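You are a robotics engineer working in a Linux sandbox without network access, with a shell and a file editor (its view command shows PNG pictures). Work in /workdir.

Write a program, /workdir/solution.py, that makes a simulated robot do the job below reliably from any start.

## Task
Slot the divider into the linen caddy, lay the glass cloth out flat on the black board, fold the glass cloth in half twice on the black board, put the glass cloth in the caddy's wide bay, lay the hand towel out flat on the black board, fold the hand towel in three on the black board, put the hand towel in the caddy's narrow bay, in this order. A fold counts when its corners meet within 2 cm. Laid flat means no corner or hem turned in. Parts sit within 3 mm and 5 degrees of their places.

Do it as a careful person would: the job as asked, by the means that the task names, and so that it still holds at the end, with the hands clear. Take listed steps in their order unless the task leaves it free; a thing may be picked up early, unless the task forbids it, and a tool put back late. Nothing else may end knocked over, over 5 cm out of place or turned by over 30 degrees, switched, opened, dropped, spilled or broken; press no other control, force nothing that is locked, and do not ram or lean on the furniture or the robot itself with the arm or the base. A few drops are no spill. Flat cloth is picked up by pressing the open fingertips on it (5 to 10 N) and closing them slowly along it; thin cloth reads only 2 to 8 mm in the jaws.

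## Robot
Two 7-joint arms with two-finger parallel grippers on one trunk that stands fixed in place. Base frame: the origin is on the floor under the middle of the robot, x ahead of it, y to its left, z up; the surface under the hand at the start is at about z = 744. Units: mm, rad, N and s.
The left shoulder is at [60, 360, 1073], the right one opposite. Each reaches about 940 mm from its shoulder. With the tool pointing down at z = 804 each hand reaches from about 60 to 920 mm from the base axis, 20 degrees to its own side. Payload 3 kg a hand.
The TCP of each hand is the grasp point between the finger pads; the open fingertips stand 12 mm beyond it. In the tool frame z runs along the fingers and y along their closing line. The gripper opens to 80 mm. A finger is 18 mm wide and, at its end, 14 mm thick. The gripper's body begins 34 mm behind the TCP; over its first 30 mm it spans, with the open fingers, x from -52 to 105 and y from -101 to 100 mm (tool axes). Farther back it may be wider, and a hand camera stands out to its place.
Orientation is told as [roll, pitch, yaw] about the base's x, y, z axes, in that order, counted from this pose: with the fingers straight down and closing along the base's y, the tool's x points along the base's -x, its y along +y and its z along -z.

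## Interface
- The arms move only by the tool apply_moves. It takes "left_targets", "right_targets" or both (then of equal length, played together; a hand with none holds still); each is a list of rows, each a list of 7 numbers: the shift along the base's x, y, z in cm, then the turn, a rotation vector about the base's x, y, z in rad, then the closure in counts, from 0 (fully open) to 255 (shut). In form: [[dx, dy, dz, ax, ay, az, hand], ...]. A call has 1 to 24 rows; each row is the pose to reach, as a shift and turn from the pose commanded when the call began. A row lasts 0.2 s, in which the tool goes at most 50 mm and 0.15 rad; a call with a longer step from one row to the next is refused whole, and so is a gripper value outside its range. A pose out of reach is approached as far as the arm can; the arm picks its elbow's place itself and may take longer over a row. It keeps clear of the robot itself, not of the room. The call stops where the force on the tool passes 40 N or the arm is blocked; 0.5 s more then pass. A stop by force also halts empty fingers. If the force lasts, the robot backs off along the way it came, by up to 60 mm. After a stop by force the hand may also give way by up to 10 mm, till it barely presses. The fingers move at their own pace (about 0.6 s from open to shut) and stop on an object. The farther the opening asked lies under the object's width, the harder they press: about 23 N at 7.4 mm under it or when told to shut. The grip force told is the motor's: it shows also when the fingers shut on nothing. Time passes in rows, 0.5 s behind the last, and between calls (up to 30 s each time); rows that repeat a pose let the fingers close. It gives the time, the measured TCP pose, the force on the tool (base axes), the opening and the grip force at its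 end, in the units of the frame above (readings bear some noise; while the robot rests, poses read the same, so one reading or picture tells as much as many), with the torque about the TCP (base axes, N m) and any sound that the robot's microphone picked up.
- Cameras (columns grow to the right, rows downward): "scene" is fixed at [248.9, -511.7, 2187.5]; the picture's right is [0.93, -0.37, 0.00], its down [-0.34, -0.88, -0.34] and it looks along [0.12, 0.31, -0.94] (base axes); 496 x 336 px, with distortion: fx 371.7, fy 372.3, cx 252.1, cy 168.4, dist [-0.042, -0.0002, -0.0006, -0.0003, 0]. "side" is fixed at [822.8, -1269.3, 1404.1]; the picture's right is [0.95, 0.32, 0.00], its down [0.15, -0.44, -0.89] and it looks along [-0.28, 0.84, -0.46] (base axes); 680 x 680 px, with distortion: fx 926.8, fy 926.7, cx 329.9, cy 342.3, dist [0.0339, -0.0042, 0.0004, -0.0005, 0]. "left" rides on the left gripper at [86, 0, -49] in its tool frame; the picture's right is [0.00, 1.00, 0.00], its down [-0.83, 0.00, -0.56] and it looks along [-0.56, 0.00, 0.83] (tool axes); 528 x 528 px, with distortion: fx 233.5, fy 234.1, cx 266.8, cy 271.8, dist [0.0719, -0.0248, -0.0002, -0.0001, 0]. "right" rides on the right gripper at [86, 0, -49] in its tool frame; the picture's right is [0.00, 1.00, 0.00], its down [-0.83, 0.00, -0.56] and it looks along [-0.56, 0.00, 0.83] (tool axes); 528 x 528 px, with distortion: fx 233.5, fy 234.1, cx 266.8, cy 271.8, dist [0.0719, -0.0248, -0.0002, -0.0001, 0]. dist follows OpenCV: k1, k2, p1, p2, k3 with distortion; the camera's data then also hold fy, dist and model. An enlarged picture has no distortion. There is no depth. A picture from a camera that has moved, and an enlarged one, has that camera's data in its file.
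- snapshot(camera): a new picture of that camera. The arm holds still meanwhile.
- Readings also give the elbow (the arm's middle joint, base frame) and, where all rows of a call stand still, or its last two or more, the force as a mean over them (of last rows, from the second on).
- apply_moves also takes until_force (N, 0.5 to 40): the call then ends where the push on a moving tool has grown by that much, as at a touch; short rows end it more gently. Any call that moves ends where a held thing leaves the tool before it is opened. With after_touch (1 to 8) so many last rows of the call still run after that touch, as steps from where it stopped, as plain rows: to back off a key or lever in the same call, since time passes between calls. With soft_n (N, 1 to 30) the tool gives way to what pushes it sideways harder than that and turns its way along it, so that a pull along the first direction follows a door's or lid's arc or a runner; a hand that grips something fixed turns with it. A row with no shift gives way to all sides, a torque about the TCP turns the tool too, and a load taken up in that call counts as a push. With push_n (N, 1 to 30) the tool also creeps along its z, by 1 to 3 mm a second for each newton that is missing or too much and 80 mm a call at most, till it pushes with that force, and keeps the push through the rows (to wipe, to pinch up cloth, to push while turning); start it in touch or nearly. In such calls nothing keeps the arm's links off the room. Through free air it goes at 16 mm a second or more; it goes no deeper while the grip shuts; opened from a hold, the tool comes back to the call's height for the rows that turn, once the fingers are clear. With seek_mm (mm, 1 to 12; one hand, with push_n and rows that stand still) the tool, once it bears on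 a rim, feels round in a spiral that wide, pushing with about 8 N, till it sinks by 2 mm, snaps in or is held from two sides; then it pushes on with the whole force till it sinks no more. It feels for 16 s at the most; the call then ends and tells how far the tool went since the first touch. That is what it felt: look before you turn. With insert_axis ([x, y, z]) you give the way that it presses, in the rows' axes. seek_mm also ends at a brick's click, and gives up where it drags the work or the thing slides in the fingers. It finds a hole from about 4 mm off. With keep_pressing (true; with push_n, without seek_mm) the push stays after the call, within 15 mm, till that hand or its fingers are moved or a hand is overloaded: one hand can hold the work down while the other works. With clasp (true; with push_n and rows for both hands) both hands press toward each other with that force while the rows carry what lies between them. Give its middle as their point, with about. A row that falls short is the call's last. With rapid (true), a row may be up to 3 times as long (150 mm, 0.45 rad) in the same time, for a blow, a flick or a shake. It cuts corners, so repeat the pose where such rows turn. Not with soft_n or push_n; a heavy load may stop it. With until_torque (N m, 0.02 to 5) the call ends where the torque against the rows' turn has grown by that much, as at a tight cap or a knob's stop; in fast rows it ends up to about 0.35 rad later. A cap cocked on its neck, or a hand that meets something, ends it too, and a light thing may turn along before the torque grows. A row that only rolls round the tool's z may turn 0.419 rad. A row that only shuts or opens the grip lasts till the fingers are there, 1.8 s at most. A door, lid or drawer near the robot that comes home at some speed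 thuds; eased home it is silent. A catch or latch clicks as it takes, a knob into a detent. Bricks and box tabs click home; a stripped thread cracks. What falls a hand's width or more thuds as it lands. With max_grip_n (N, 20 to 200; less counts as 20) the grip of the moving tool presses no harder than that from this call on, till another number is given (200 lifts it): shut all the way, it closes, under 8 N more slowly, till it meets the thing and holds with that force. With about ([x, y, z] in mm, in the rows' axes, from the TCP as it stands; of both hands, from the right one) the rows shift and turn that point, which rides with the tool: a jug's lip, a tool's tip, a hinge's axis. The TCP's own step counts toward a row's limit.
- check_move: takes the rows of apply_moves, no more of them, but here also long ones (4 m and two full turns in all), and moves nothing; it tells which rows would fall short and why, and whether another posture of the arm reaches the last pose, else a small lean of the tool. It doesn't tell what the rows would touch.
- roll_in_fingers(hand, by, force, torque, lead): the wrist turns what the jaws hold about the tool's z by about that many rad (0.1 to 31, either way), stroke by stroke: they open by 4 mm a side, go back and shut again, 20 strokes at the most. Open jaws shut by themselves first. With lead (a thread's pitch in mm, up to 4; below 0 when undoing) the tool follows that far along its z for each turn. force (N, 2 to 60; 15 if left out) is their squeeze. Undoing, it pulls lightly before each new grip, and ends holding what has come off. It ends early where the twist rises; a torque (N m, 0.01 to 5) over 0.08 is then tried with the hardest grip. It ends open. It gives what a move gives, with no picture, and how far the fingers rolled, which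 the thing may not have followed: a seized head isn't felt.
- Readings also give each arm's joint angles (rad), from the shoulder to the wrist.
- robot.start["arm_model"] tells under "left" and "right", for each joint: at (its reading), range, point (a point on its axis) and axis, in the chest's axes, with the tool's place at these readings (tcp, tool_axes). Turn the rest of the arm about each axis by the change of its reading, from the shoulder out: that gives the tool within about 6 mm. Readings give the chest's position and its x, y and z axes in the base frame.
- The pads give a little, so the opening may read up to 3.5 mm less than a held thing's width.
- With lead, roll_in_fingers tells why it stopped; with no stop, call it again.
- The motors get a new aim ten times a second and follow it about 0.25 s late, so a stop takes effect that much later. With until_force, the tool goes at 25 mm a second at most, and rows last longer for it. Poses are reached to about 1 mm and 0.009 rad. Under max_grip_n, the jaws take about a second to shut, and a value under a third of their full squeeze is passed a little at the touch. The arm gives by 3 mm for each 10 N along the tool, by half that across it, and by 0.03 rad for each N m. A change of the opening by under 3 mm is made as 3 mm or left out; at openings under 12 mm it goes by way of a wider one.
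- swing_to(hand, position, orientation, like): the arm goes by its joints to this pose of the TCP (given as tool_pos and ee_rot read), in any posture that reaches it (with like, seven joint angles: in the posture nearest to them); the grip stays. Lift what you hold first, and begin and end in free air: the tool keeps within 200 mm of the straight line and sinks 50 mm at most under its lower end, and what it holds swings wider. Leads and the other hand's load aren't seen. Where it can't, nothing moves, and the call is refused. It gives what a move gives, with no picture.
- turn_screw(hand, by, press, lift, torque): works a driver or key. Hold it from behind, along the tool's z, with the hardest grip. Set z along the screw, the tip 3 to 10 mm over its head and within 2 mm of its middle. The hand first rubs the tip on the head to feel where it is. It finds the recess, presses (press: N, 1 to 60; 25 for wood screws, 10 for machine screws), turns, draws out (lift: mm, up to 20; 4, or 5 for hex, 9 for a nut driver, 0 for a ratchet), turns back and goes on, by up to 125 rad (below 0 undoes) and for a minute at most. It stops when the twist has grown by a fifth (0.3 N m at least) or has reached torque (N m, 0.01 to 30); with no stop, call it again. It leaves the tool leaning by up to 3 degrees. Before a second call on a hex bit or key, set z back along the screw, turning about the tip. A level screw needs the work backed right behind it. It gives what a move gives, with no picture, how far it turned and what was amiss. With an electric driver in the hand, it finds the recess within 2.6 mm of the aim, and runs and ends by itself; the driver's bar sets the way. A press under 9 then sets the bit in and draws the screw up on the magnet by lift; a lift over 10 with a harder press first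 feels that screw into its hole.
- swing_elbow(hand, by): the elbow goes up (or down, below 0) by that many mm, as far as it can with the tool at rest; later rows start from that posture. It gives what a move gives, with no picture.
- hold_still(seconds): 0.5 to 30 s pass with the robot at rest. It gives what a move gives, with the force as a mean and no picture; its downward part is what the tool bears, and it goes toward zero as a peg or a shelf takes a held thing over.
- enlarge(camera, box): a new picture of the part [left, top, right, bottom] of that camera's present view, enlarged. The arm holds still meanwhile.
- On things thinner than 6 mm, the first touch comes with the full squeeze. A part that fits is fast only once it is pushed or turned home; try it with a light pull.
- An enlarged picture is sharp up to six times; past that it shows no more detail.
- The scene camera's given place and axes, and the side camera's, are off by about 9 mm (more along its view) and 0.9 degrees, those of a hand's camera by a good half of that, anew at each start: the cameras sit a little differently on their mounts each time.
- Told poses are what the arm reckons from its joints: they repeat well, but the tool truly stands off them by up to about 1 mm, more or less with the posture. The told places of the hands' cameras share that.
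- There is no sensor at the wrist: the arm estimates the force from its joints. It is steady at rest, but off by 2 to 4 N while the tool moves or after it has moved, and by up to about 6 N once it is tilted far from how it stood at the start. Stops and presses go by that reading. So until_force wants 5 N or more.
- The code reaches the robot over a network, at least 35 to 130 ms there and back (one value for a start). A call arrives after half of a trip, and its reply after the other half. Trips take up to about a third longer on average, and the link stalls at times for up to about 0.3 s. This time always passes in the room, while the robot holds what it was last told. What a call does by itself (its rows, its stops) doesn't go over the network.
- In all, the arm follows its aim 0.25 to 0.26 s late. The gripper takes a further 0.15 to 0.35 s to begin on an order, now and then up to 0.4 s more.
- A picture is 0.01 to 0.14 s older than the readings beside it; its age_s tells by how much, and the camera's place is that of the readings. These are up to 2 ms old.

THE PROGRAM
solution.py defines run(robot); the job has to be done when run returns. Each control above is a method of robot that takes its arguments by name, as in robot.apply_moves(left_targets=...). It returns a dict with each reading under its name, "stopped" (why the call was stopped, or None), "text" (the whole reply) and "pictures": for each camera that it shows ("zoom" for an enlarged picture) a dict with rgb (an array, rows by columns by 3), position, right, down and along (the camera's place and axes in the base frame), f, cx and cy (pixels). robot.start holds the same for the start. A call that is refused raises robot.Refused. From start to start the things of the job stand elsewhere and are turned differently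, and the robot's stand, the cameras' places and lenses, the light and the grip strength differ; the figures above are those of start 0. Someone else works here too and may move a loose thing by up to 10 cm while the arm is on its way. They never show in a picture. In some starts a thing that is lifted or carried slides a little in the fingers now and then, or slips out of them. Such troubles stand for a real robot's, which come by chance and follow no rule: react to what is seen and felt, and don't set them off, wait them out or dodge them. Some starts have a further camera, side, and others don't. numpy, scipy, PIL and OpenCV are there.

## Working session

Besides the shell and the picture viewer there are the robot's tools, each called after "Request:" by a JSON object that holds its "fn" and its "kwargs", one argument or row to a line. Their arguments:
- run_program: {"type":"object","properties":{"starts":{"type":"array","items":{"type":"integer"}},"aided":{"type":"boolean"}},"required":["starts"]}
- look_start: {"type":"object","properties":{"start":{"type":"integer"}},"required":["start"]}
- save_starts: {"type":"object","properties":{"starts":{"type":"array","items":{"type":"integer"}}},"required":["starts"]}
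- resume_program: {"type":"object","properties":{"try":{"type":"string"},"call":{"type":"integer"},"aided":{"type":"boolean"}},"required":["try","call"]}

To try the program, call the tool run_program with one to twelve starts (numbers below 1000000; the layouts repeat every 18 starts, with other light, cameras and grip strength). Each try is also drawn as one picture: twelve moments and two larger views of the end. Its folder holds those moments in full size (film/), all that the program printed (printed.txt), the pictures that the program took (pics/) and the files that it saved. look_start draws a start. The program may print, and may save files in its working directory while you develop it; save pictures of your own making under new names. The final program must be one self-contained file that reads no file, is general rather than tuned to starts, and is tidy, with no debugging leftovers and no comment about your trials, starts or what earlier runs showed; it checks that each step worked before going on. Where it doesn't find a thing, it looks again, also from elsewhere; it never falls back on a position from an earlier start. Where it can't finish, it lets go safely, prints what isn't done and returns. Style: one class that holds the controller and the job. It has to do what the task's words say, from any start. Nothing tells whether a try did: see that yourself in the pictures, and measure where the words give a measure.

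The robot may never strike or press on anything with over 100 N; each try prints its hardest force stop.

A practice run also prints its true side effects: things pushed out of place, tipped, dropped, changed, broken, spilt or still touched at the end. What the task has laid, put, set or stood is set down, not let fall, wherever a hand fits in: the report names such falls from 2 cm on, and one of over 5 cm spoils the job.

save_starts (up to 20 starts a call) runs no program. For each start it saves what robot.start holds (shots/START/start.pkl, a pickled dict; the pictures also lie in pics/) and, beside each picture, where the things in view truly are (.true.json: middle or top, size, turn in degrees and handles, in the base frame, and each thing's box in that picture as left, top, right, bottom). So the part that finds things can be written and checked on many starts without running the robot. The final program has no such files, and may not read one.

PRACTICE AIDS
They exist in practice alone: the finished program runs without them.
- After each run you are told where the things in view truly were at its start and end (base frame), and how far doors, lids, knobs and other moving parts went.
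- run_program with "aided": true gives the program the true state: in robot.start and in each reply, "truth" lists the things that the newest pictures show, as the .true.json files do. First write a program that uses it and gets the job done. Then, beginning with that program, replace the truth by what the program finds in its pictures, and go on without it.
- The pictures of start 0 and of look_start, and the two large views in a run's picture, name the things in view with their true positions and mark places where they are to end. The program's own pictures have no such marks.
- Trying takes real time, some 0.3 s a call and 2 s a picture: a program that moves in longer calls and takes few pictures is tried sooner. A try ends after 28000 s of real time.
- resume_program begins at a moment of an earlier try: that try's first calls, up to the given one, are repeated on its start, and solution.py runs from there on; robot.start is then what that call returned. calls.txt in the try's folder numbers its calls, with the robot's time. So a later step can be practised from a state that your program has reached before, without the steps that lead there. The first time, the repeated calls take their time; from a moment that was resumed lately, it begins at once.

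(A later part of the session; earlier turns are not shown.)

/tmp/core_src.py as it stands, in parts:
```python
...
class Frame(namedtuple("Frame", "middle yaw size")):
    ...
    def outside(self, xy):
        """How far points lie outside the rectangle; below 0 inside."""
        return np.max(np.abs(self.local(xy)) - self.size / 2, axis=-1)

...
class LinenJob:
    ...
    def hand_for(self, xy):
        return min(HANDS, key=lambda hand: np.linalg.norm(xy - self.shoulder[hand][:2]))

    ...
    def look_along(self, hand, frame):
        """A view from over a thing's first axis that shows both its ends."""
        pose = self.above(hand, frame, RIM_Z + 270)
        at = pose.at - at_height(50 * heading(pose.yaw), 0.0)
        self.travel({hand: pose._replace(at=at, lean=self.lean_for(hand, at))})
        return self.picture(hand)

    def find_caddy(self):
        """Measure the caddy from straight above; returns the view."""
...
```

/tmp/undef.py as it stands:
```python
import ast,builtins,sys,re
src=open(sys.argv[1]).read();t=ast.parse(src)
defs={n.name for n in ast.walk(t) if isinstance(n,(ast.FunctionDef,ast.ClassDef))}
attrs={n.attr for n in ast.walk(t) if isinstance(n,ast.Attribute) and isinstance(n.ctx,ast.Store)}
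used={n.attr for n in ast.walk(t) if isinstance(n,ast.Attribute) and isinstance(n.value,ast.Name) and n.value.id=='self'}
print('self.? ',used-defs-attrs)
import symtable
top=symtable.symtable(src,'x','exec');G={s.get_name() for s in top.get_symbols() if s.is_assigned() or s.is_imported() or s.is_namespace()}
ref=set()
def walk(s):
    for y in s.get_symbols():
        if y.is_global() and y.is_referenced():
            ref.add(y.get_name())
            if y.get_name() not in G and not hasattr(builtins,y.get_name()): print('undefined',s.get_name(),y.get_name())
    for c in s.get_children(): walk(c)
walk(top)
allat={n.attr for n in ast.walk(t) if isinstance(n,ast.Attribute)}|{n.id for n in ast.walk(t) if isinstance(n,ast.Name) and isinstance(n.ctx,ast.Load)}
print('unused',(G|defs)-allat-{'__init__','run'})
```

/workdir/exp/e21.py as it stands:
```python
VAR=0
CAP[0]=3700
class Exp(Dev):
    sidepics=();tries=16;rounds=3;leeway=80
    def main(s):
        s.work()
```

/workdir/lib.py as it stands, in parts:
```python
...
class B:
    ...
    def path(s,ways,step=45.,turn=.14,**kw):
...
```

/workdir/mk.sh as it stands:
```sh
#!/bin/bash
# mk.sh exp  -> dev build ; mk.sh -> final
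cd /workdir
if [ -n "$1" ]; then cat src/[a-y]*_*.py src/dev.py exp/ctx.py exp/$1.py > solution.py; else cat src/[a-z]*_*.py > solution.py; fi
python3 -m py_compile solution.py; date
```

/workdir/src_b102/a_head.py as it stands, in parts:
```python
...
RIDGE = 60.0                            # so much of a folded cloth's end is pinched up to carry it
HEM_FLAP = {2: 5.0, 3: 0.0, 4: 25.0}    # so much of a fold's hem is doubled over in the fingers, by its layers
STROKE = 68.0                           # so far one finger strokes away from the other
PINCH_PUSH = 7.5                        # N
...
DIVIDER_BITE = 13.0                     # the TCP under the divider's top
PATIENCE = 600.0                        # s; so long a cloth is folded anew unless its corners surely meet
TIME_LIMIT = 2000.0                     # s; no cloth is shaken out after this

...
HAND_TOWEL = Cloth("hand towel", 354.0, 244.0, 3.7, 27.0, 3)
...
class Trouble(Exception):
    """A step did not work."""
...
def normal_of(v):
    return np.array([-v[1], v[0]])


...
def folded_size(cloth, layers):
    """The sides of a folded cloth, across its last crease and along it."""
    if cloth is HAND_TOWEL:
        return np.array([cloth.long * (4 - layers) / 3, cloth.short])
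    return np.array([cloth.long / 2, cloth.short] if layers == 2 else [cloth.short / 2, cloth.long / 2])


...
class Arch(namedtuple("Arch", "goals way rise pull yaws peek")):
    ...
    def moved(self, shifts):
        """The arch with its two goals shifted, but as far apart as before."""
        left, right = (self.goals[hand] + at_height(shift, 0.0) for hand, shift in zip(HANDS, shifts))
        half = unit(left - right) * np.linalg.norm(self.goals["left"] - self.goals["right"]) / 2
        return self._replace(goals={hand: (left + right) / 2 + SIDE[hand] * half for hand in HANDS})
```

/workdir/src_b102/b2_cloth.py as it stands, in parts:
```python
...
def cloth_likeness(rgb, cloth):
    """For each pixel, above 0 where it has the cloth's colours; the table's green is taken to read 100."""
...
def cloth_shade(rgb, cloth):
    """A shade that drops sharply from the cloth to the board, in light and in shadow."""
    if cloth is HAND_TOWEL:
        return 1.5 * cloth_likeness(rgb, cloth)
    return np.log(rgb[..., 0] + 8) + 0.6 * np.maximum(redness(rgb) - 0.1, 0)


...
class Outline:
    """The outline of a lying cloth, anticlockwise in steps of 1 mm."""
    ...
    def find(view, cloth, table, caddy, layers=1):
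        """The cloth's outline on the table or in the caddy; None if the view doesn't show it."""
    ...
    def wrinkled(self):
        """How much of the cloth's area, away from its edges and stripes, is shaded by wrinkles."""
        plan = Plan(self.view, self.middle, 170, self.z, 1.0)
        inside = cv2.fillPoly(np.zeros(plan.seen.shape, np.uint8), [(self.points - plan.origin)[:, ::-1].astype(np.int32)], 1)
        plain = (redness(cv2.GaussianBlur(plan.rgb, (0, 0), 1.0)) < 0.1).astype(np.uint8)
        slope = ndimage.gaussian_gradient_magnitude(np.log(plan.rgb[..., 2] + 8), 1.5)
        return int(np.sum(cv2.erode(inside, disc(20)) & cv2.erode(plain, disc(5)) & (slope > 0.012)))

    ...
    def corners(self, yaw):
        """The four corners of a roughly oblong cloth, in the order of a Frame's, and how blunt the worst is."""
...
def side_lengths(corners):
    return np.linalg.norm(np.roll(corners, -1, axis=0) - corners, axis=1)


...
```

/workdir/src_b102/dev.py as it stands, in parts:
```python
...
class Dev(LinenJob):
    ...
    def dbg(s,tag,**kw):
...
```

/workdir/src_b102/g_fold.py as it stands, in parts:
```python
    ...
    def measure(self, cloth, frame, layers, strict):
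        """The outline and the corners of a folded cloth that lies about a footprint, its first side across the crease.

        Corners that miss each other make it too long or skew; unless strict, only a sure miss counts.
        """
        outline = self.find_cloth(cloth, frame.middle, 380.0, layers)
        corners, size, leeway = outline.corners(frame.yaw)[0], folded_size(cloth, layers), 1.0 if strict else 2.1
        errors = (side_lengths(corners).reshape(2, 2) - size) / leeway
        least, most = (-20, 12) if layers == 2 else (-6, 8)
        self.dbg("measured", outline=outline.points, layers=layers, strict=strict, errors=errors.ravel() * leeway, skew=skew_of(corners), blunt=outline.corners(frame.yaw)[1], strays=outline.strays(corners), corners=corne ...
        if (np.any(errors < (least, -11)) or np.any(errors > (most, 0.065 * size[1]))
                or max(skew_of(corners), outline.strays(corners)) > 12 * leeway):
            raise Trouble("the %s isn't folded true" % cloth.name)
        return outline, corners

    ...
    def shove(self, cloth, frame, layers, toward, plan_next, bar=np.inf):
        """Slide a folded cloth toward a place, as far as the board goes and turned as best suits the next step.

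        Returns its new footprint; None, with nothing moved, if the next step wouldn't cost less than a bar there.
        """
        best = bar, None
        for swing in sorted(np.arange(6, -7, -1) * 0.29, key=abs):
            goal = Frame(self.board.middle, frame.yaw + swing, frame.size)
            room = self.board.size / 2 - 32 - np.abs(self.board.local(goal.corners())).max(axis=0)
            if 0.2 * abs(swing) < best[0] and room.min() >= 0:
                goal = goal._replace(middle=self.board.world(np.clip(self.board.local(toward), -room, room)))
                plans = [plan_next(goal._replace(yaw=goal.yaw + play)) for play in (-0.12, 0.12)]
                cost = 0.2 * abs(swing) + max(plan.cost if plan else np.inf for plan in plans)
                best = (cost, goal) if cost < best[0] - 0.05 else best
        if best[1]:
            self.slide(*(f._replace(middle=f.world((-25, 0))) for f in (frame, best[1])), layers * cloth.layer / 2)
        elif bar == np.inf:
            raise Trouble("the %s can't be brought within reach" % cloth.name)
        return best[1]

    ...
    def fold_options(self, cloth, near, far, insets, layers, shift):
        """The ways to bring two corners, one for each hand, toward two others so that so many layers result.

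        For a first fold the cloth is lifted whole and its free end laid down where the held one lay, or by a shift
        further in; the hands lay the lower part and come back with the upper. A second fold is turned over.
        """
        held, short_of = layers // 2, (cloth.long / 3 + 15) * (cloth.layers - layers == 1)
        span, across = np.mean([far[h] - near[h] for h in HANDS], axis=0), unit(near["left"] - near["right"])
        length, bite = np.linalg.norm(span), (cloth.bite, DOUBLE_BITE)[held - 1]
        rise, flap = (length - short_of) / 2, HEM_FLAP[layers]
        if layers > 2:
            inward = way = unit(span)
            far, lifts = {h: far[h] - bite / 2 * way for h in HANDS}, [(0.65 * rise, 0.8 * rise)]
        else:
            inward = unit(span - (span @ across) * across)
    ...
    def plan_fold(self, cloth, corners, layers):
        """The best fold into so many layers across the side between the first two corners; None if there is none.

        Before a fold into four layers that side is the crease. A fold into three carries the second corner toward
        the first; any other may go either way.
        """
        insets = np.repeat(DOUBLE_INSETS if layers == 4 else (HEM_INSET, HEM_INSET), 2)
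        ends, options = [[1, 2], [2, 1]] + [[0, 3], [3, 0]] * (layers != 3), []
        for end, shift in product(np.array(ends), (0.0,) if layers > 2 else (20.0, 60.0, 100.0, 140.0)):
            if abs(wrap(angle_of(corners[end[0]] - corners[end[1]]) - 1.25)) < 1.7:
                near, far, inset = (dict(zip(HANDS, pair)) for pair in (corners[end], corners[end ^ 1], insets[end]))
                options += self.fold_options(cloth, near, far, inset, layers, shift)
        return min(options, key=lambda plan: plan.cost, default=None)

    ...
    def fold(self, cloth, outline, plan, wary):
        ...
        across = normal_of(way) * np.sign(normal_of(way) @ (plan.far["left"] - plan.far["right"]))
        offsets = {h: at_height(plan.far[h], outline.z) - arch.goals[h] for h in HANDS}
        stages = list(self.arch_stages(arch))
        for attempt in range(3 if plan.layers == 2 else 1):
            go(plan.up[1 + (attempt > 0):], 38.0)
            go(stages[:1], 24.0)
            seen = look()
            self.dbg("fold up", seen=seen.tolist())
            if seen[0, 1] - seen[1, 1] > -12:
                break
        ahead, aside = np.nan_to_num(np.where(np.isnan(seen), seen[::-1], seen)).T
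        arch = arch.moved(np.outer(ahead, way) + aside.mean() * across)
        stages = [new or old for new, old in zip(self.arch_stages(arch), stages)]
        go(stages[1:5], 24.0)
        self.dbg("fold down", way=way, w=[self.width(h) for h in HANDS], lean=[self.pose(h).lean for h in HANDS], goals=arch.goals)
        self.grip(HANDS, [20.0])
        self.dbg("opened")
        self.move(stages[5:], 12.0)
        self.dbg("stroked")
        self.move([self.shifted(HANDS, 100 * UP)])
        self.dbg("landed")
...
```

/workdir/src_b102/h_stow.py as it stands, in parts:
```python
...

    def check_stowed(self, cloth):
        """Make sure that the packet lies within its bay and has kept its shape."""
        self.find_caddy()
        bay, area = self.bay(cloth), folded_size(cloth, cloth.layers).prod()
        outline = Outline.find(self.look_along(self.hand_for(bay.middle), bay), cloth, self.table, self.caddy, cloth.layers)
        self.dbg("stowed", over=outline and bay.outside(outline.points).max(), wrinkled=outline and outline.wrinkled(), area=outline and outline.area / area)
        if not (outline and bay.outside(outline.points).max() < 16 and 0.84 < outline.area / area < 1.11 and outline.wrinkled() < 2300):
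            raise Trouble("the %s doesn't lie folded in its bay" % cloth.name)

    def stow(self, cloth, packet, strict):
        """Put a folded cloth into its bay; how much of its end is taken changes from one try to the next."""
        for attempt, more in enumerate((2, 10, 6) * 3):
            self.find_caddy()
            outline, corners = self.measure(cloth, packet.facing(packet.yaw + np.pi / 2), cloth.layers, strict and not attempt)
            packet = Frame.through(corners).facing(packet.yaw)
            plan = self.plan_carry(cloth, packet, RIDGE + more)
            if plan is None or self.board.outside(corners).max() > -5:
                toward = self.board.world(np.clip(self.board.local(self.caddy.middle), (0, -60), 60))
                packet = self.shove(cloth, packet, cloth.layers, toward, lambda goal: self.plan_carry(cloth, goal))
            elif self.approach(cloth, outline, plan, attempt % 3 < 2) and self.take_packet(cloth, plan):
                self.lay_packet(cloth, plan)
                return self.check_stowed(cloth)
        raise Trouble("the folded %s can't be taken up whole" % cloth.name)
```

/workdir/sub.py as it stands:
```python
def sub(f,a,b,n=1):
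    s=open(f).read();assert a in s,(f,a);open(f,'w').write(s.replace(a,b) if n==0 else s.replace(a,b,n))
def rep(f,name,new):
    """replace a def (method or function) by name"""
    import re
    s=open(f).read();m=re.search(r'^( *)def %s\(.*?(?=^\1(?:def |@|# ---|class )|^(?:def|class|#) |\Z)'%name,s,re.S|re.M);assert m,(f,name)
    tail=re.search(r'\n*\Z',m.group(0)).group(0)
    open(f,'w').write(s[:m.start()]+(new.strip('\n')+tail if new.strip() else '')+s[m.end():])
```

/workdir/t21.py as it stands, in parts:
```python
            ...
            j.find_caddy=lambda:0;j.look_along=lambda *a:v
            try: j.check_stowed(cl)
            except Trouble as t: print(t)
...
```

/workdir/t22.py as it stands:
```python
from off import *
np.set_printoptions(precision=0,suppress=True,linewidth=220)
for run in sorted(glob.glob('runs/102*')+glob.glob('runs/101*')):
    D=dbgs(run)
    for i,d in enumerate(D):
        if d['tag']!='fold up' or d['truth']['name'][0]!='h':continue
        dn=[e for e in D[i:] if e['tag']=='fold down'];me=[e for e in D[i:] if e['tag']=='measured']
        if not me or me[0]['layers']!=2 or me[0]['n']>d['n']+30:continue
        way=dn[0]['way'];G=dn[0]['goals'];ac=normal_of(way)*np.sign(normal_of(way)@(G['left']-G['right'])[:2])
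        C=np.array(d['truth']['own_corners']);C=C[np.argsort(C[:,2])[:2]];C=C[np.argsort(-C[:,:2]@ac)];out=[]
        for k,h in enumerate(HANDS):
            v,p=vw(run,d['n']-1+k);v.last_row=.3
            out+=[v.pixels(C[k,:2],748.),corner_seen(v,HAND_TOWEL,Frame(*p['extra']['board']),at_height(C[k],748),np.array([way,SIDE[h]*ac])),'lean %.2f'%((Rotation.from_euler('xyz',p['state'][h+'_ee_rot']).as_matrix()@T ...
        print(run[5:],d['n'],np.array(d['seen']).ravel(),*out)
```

View /workdir/view/a.png

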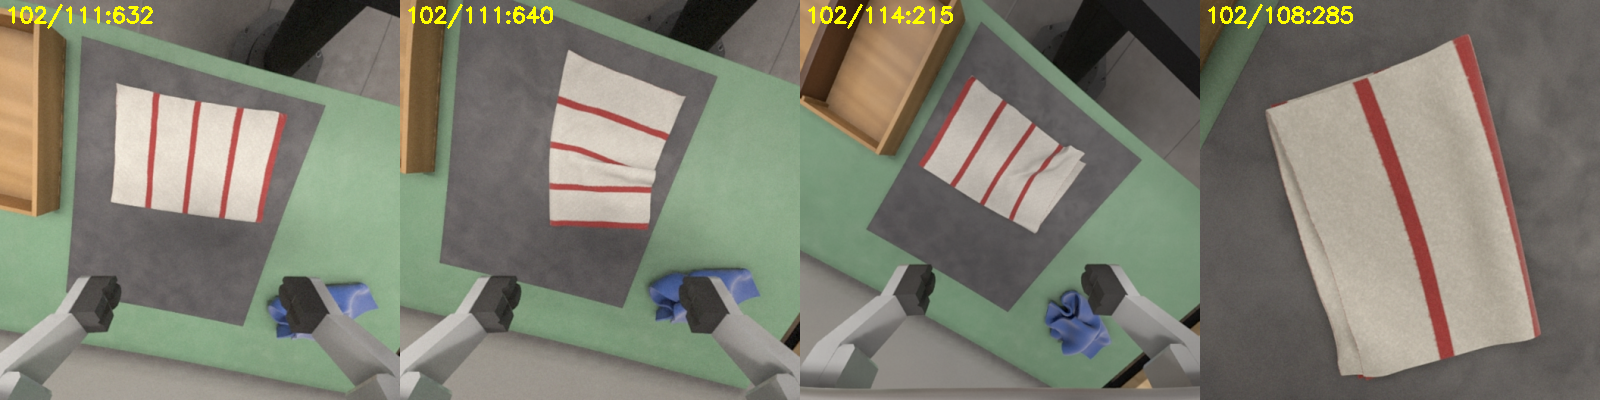

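```bash
cd /workdir && cat > /tmp/p.py <<'E'
import sys;sys.path.insert(0,'/workdir')
from sub import *
sub('src/b2_cloth.py','return 1.5 * cloth_likeness(rgb, cloth)','return 2 * cloth_likeness(rgb, cloth) + 0.2')
sub('src/a_head.py','{2: 5.0, 3: 0.0, 4: 25.0}','{2: 5.0, 3: 0.0, 4: 22.0}')
sub('src/a_head.py','STROKE = 68.0','INNER_LEAD = 6.0                        # so much the inner layer of a double fold gains on the outer\nSTROKE = 68.0')
sub('src/a_head.py','PATIENCE = 600.0','PATIENCE = 900.0')
sub('src/a_head.py','TIME_LIMIT = 2000.0','TIME_LIMIT = 2500.0')
sub('src/g_fold.py','''        Before a fold into four layers that side is the crease. A fold into three carries the second corner toward
        the first; any other may go either way.''','''        Before a fold into four layers that side is the crease. A first fold may go either way; any other carries
        the second corner toward the first.''')
sub('src/g_fold.py','* (layers != 3), []','* (layers == 2), []')
sub('src/g_fold.py','''        arch = arch.moved(np.outer(ahead, way) + aside.mean() * across)
''','''        aside = aside.mean()
        if plan.layers == 2 and cloth is HAND_TOWEL:    # its lower part has slewed about the crease
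            slew = aside / plan.after.size[0]
            ahead, aside = ahead.mean() + slew * cloth.short * np.array([-0.5, 0.5]), slew * arch.rise
        elif plan.layers == 2:
            aside += INNER_LEAD * normal_of(way) @ across
        arch = arch.moved(np.outer(ahead, way) + aside * across)
''')
rep('src/h_stow.py','check_stowed','''    def check_stowed(self, cloth, strict):
        """Make sure that the packet lies within its bay and has kept its shape."""
        self.find_caddy()
        bay, size = self.bay(cloth), folded_size(cloth, cloth.layers)
        outline = Outline.find(self.look_along(self.hand_for(bay.middle), bay), cloth, self.table, self.caddy, cloth.layers)
        if outline is None or bay.outside(outline.points).max() > 16:
            raise Trouble("the %s doesn't lie in its bay" % cloth.name)
        area, length = outline.area / size.prod(), side_lengths(outline.corners(bay.yaw)[0]).max() / size[1]
        self.dbg("stowed", over=bay.outside(outline.points).max(), wrinkled=outline.wrinkled(), area=area, length=length)
        if max(abs(area - 1) / 0.055, (length - 1) / 0.075) > (1 if strict else LEEWAY) or outline.wrinkled() > 2300:
            raise Trouble("the %s hasn't stayed folded" % cloth.name)
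''')
sub('src/h_stow.py','return self.check_stowed(cloth)','return self.check_stowed(cloth, strict)')
sub('src/g_fold.py','1.0 if strict else 2.1','1 if strict else LEEWAY')
sub('src/a_head.py','TIME_LIMIT =','LEEWAY = 2.1                            # after that, its shape may be off so many times as far\nTIME_LIMIT =')
E
python3 /tmp/p.py; python3 t22.py | cut -c1-150; python3 t14.py
```

```text
101_start102 382 [ nan  nan  nan  -5. -10.   7.] [ 36. 215.] [5. 1.] lean 0.30 [500. 189.] [6. 1.] lean 0.30
101_start102 387 [ nan  nan  nan   1. -13.   8.] [ 30. 220.] [5. 1.] lean 0.29 [509. 185.] [7. 0.] lean 0.29
101_start102 392 [ nan  nan  nan   2. -15.   8.] [ 30. 223.] [6. 1.] lean 0.29 [510. 183.] [7. 0.] lean 0.29
101_start106 387 [-1. nan nan -1.  3. -4.] [-10. 197.] [ 8. nan] lean 0.18 [495. 209.] [6. 2.] lean 0.29
101_start106 392 [  6.  nan  nan   8.   5. -10.] [-17. 196.] [10. nan] lean 0.18 [503. 211.] [5. 2.] lean 0.30
101_start106 397 [ 5. nan nan  9.  4. 12.] [-17. 193.] [10. nan] lean 0.18 [501. 212.] [5. 1.] lean 0.29
101_start92 414 [ 1. 23. 17. 17. 20.  4.] [ 42. 179.] [8. 2.] lean 0.29 [489. 227.] [9. 2.] lean 0.29
101_start97 299 [ 15. -10.  10.   7. -20.  15.] [496. 218.] [5. 2.] lean 0.29 [ 51. 190.] [15.  2.] lean 0.29
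102_start108 605 [ 8.  5. 12.  6.] [507. 199.] [5. 4.] lean 0.30 [ 35. 202.] [ 9. -0.] lean 0.29
102_start109 351 [ 18. -13.  10. -15.] [ 16. 218.] [11.  2.] lean 0.26 [505. 184.] [10.  1.] lean 0.30
102_start112 357 [20.  3. 29.  1.] [523. 200.] [9. 2.] lean 0.29 [ 26. 213.] [17.  2.] lean 0.29
102_start116 341 [nan nan 19.  3.] [546. 171.] [ 8. nan] lean 0.29 [ 38. 188.] [12.  1.] lean 0.29
102_start116 346 [nan nan 21. -0.] [546. 177.] [ 8. nan] lean 0.29 [ 37. 187.] [13.  1.] lean 0.29
102_start116 351 [nan nan 20. -1.] [546. 177.] [10. nan] lean 0.29 [ 34. 183.] [12.  1.] lean 0.29
102_start118 401 [12.  4. 25.  6.] [502. 205.] [13.  4.] lean 0.30 [ 43. 212.] [22.  2.] lean 0.30
102_start118 538 [19. 13. 30. 12.] [ 25. 196.] [11.  4.] lean 0.30 [496. 221.] [9. 2.] lean 0.30
102_start118 675 [ 4. nan 29. 29.] [542. 152.] [18. nan] lean 0.29 [ 36. 207.] [18.  2.] lean 0.29
102_start118 680 [nan nan nan nan] [556. 147.] [nan nan] lean 0.29 [ 32. 206.] [18.  2.] lean 0.29
102_start118 685 [nan nan nan nan] [555. 143.] [18. nan] lean 0.29 [ 31. 208.] [17.  2.] lean 0.29
102_start118 743 [ 3. -7. -9. -5.] [ 48. 217.] [9. 3.] lean 0.29 [470. 204.] [11.  2.] lean 0.30
102_start121 370 [nan nan  7. nan] [513. 215.] [8. 1.] lean 0.29 [ 32. 200.] [10.  1.] lean 0.29
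102_start121 375 [nan nan 13. nan] [517. 215.] [7. 2.] lean 0.29 [ 27. 198.] [10.  1.] lean 0.29
102_start121 380 [ nan  nan  16. -12.] [518. 219.] [8. 2.] lean 0.29 [ 23. 196.] [10.  1.] lean 0.29
102_start122 336 [nan nan nan nan] [520. 171.] [6. 1.] lean 0.29 [ 29. 195.] [7. 2.] lean 0.29
102_start122 342 [nan nan nan nan] [523. 165.] [7. 0.] lean 0.29 [ 24. 199.] [8. 3.] lean 0.28
102_start122 348 [nan nan nan nan] [537. 157.] [ 7. nan] lean 0.29 [ 16. 188.] [8. 2.] lean 0.29
102_start122 485 [-16.  31.  19.  30.] [517. 148.] [14.  0.] lean 0.29 [ 34. 213.] [12.  1.] lean 0.29
102_start122 625 [nan nan nan nan] [502. 210.] [5. 1.] lean 0.30 [  1. 150.] [10.  0.] lean 0.29
102_start122 630 [nan nan nan nan] [500. 215.] [4. 1.] lean 0.29 [ -0. 145.] [10. nan] lean 0.29
102_start122 635 [nan nan nan nan] [502. 216.] [5. 1.] lean 0.29 [ -6. 144.] [11. nan] lean 0.29
102_start123 385 [  9. -22.   0. -18.] [ 42. 232.] [6. 2.] lean 0.29 [508. 195.] [10.  2.] lean 0.29
102_start123 441 [  5. -19. -10. -16.] [ 43. 230.] [4. 2.] lean 0.29 [498. 195.] [9. 2.] lean 0.29
102_start123 596 [ 16. -12.  18. -11.] [ 31. 221.] [6. 2.] lean 0.29 [523. 201.] [9. 2.] lean 0.29
102_start123 742 [ -5. -17. -14. -14.] [ 49. 228.] [4. 2.] lean 0.30 [495. 201.] [8. 2.] lean 0.29
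102_start124 433 [ 13. -20.  -6. -16.] [ 43. 226.] [11.  1.] lean 0.30 [494. 198.] [8. 1.] lean 0.29
(525, 28)
  g [0 0]0.05 0.1 0.2 0.1 -0.0 [46  2]0.05 (-) shove1.4 2nd 1.2 [-63 -23]3.07 gap47 lean[0.12 0.12] carry 0.2 carry 0.2 2.2s
  h [0 0]0.05 0.0 -0.0 0.0 0.0 [35  1]0.05 (0.0) 2nd 0.0 [-12   0]-3.09 gap95 lean[0.1 0.1] carry 0.2 carry 0.2 0.5s
(675, -22)
  g [-25  20]0.00 0.3 0.2 0.0 0.0 [-71  19]-3.14 (-) shove-1.4 2nd 1.2 [-119   14]-3.02 gap47 lean[0.12 0.12] carry 0.2 carry 0.2 1.6s
  h [-55   0]0.05 0.0 0.2 0.0 0.0 [-50   0]-3.09 (0.8) 2nd 0.8 [-2  2]0.05 gap95 lean[0.1 0.1] carry 0.2 carry 0.2 0.6s
(625, -272)
  g [-20  30]0.05 0.4 0.2 0.0 0.1 [-106   25]-3.09 (-) shove1.4 2nd 2.1 [-8 66]-0.07 gap47 lean[0.12 0.12] carry 0.2 carry 0.2 2.6s
  h [-25  15]0.45 0.9 1.2 0.9 1.0 [-29  12]0.45 (1.7) 2nd 1.7 [-71  -7]-2.69 gap56 lean[0.13 0.13] carry 0.2 carry 0.2 1.7s
(525, -222)
  g [5 5]0.10 0.1 0.2 0.6 0.1 [11  5]0.10 (-) shove1.4 2nd 1.3 [-63  79]3.12 gap47 lean[0.12 0.12] carry 0.2 carry 0.2 1.8s
  h [ 0 30]0.05 0.1 0.1 0.0 0.0 [35 31]0.05 (0.0) 2nd 0.0 [-12  29]-3.09 gap71 lean[0.1 0.1] carry 0.2 carry 0.2 1.0s
(575, -22)
  g [0 0]0.05 0.1 0.5 0.1 0.0 [6 0]0.05 (-) shove0.9 2nd 1.2 [-86  44]2.49 gap47 lean[0.12 0.12] carry 0.1 carry 0.1 1.7s
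  h [0 0]0.05 0.0 0.0 0.0 0.0 [35  1]0.05 (0.0) 2nd 0.0 [-12   0]-3.09 gap95 lean[0.1 0.1] carry 0.2 carry 0.2 0.7s
(625, 28)
  g [-25 -19]0.00 0.0 0.9 0.4 0.1 [-18 -20]0.00 (-) shove1.4 2nd 1.2 [-119  -20]3.02 gap47 lean[0.12 0.12] carry 0.2 carry 0.2 1.5s
  h [-30 -10]0.05 0.0 0.2 0.0 0.0 [ 5 -8]0.05 (0.0) 2nd 0.0 [-42 -10]-3.09 gap95 lean[0.1 0.1] carry 0.2 carry 0.2 0.6s
(575, -322)
  g [-5 15]0.15 0.2 1.9 0.2 0.3 [27 19]-2.99 (-) shove1.4 2nd 2.1 [ 3 78]0.03 gap59 lean[0.18 0.18] carry 0.2 carry 0.2 4.0s
  h [-25  15]0.40 0.9 1.2 1.0 1.0 [-29  13]0.40 (1.6) 2nd 1.6 [-73  -5]-2.74 gap53 lean[0.13 0.13] carry 0.2 carry 0.2 2.5s
(525, -72)
  g [5 0]0.05 0.1 0.1 0.1 0.0 [51  2]0.05 (-) shove0.9 2nd 1.2 [-51  44]2.49 gap47 lean[0.12 0.12] carry 0.1 carry 0.1 2.3s
  h [0 0]0.05 0.0 0.0 0.0 0.0 [35  1]0.05 (0.0) 2nd 0.0 [-12   0]-3.09 gap93 lean[0.1 0.1] carry 0.2 carry 0.2 0.9s
(525, -372)
  g [-5 15]0.15 0.2 1.7 0.3 0.6 [27 19]-2.99 (-) shove1.4 2nd 2.9 [53 78]0.03 gap40 lean[0.18 0.18] carry 0.2 carry 0.2 4.3s
  h [-25  15]0.40 0.9 1.6 1.1 1.2 [-29  13]0.40 (1.6) 2nd 1.6 [-73  -5]-2.74 gap47 lean[0.13 0.13] carry 0.2 carry 0.2 3.2s
(625, -222)
  g [-20  30]0.05 0.4 0.2 0.0 0.1 [-106   25]-3.09 (4.1) shove1.4 2nd 1.8 [-8 66]-0.07 gap47 lean[0.12 0.12] carry 0.2 carry 0.2 3.3s
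  h [-55  60]0.05 0.3 0.1 0.0 0.1 [-90  58]-3.09 (0.2) 2nd 0.2 [-42  60]0.05 gap86 lean[0.1 0.1] carry 0.2 carry 0.2 1.0s
(525, -272)
  g [ 0 10]0.15 0.2 0.3 0.7 0.2 [-32   5]0.15 (-) shove-1.7 2nd 1.6 [53 77]-0.02 gap47 lean[0.12 0.12] carry 0.2 carry 0.2 2.9s
  h [-10  45]0.10 0.2 0.8 0.3 0.0 [-54  40]0.10 (0.7) 2nd 0.7 [-101   35]-3.04 gap60 lean[0.1 0.1] carry 0.2 carry 0.2 1.6s
```

```bash
cd /workdir && cat > /tmp/p.py <<'E'
import sys;sys.path.insert(0,'/workdir')
from sub import *
sub('src/g_fold.py','np.arange(6, -7, -1) * 0.29','np.arange(13, -14, -1) * 0.145')
sub('src/g_fold.py','cloth.long / 3 + 15','cloth.long / 3 + 17')
sub('src/g_fold.py','if seen[0, 1] - seen[1, 1] > -12:','if not (np.isnan(seen[:, 0]).any() or seen[0, 1] - seen[1, 1] < -12):')
E
python3 /tmp/p.py; python3 t14.py | grep -v "^  h"
```

```text
(525, 28)
  g [0 0]0.05 0.1 0.2 0.1 -0.0 [46  2]0.05 (-) shove1.3 2nd 1.2 [-61 -15]2.93 gap47 lean[0.12 0.12] carry 0.2 carry 0.2 3.6s
(675, -22)
  g [-25  20]0.00 0.3 0.2 0.0 0.0 [-71  19]-3.14 (-) shove-1.4 2nd 1.2 [-119   14]-3.02 gap47 lean[0.12 0.12] carry 0.2 carry 0.2 2.9s
(625, -272)
  g [-20  30]0.05 0.4 0.2 0.0 0.1 [-106   25]-3.09 (-) shove1.6 2nd 1.9 [-7 74]0.07 gap47 lean[0.12 0.12] carry 0.2 carry 0.2 4.3s
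(525, -222)
  g [5 5]0.10 0.1 0.2 0.6 0.1 [11  5]0.10 (-) shove1.3 2nd 1.3 [-62  66]2.98 gap47 lean[0.12 0.12] carry 0.2 carry 0.2 3.8s
(575, -22)
  g [0 0]0.05 0.1 0.5 0.1 0.0 [6 0]0.05 (-) shove0.9 2nd 1.2 [-86  44]2.49 gap47 lean[0.12 0.12] carry 0.1 carry 0.1 2.9s
(625, 28)
  g [-25 -19]0.00 0.0 0.9 0.4 0.1 [-18 -20]0.00 (-) shove-1.6 2nd 1.2 [-12 -29]-0.02 gap47 lean[0.12 0.12] carry 0.2 carry 0.2 3.8s
(575, -322)
  g [-5 15]0.15 0.2 1.9 0.2 0.3 [27 19]-2.99 (-) shove1.3 2nd 2.3 [ 2 57]-0.12 gap47 lean[0.12 0.12] carry 0.2 carry 0.2 7.0s
(525, -72)
  g [5 0]0.05 0.1 0.1 0.1 0.0 [51  2]0.05 (-) shove0.9 2nd 1.2 [-51  44]2.49 gap47 lean[0.12 0.12] carry 0.1 carry 0.1 2.5s
(525, -372)
  g [-5 15]0.15 0.2 1.7 0.3 0.6 [27 19]-2.99 (-) shove1.4 2nd 2.9 [53 78]0.03 gap40 lean[0.18 0.18] carry 0.2 carry 0.2 5.2s
(625, -222)
  g [-20  30]0.05 0.4 0.2 0.0 0.1 [-106   25]-3.09 (4.1) shove-1.6 2nd 1.3 [-129   75]-3.12 gap47 lean[0.12 0.12] carry 0.2 carry 0.2 5.8s
(525, -272)
  g [ 0 10]0.15 0.2 0.3 0.7 0.2 [-32   5]0.15 (-) shove-1.7 2nd 1.6 [53 77]-0.02 gap47 lean[0.12 0.12] carry 0.2 carry 0.2 2.7s
```

```bash
cd /workdir && sed -i 's/CAP\[0\]=3700/CAP[0]=3400/' exp/e21.py && ./mk.sh e21 && python3 /tmp/undef.py solution.py && cp -r src src_b103 && sed -i 's/j.check_stowed(cl)/j.check_stowed(cl,True)/' t21.py && python3 t21.py 2>&1 | grep -i "stowed {\|error\b\|Trace\|stayed" | cut -c1-200
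```

```text
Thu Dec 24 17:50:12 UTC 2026
self.?  {'closing', 'at', 'yaw', 'goals', '_replace'}
unused {'VAR', 'json', 'restore', 'jaws', '__getattr__'}
dbg stowed {'over': np.float64(-9.165700039147666), 'wrinkled': 142, 'area': np.float64(0.9893685036589366), 'length': np.float64(1.025676137893806)}
dbg stowed {'over': np.float64(-3.5659073842312807), 'wrinkled': 63, 'area': np.float64(0.9867574423679883), 'length': np.float64(1.0523187679295183)}
dbg stowed {'over': np.float64(0.9189511843034524), 'wrinkled': 1092, 'area': np.float64(0.9810242564473219), 'length': np.float64(1.0548446412634327)}
dbg stowed {'over': np.float64(-6.841714853210135), 'wrinkled': 690, 'area': np.float64(0.9867945542223198), 'length': np.float64(1.0180602763281665)}
```

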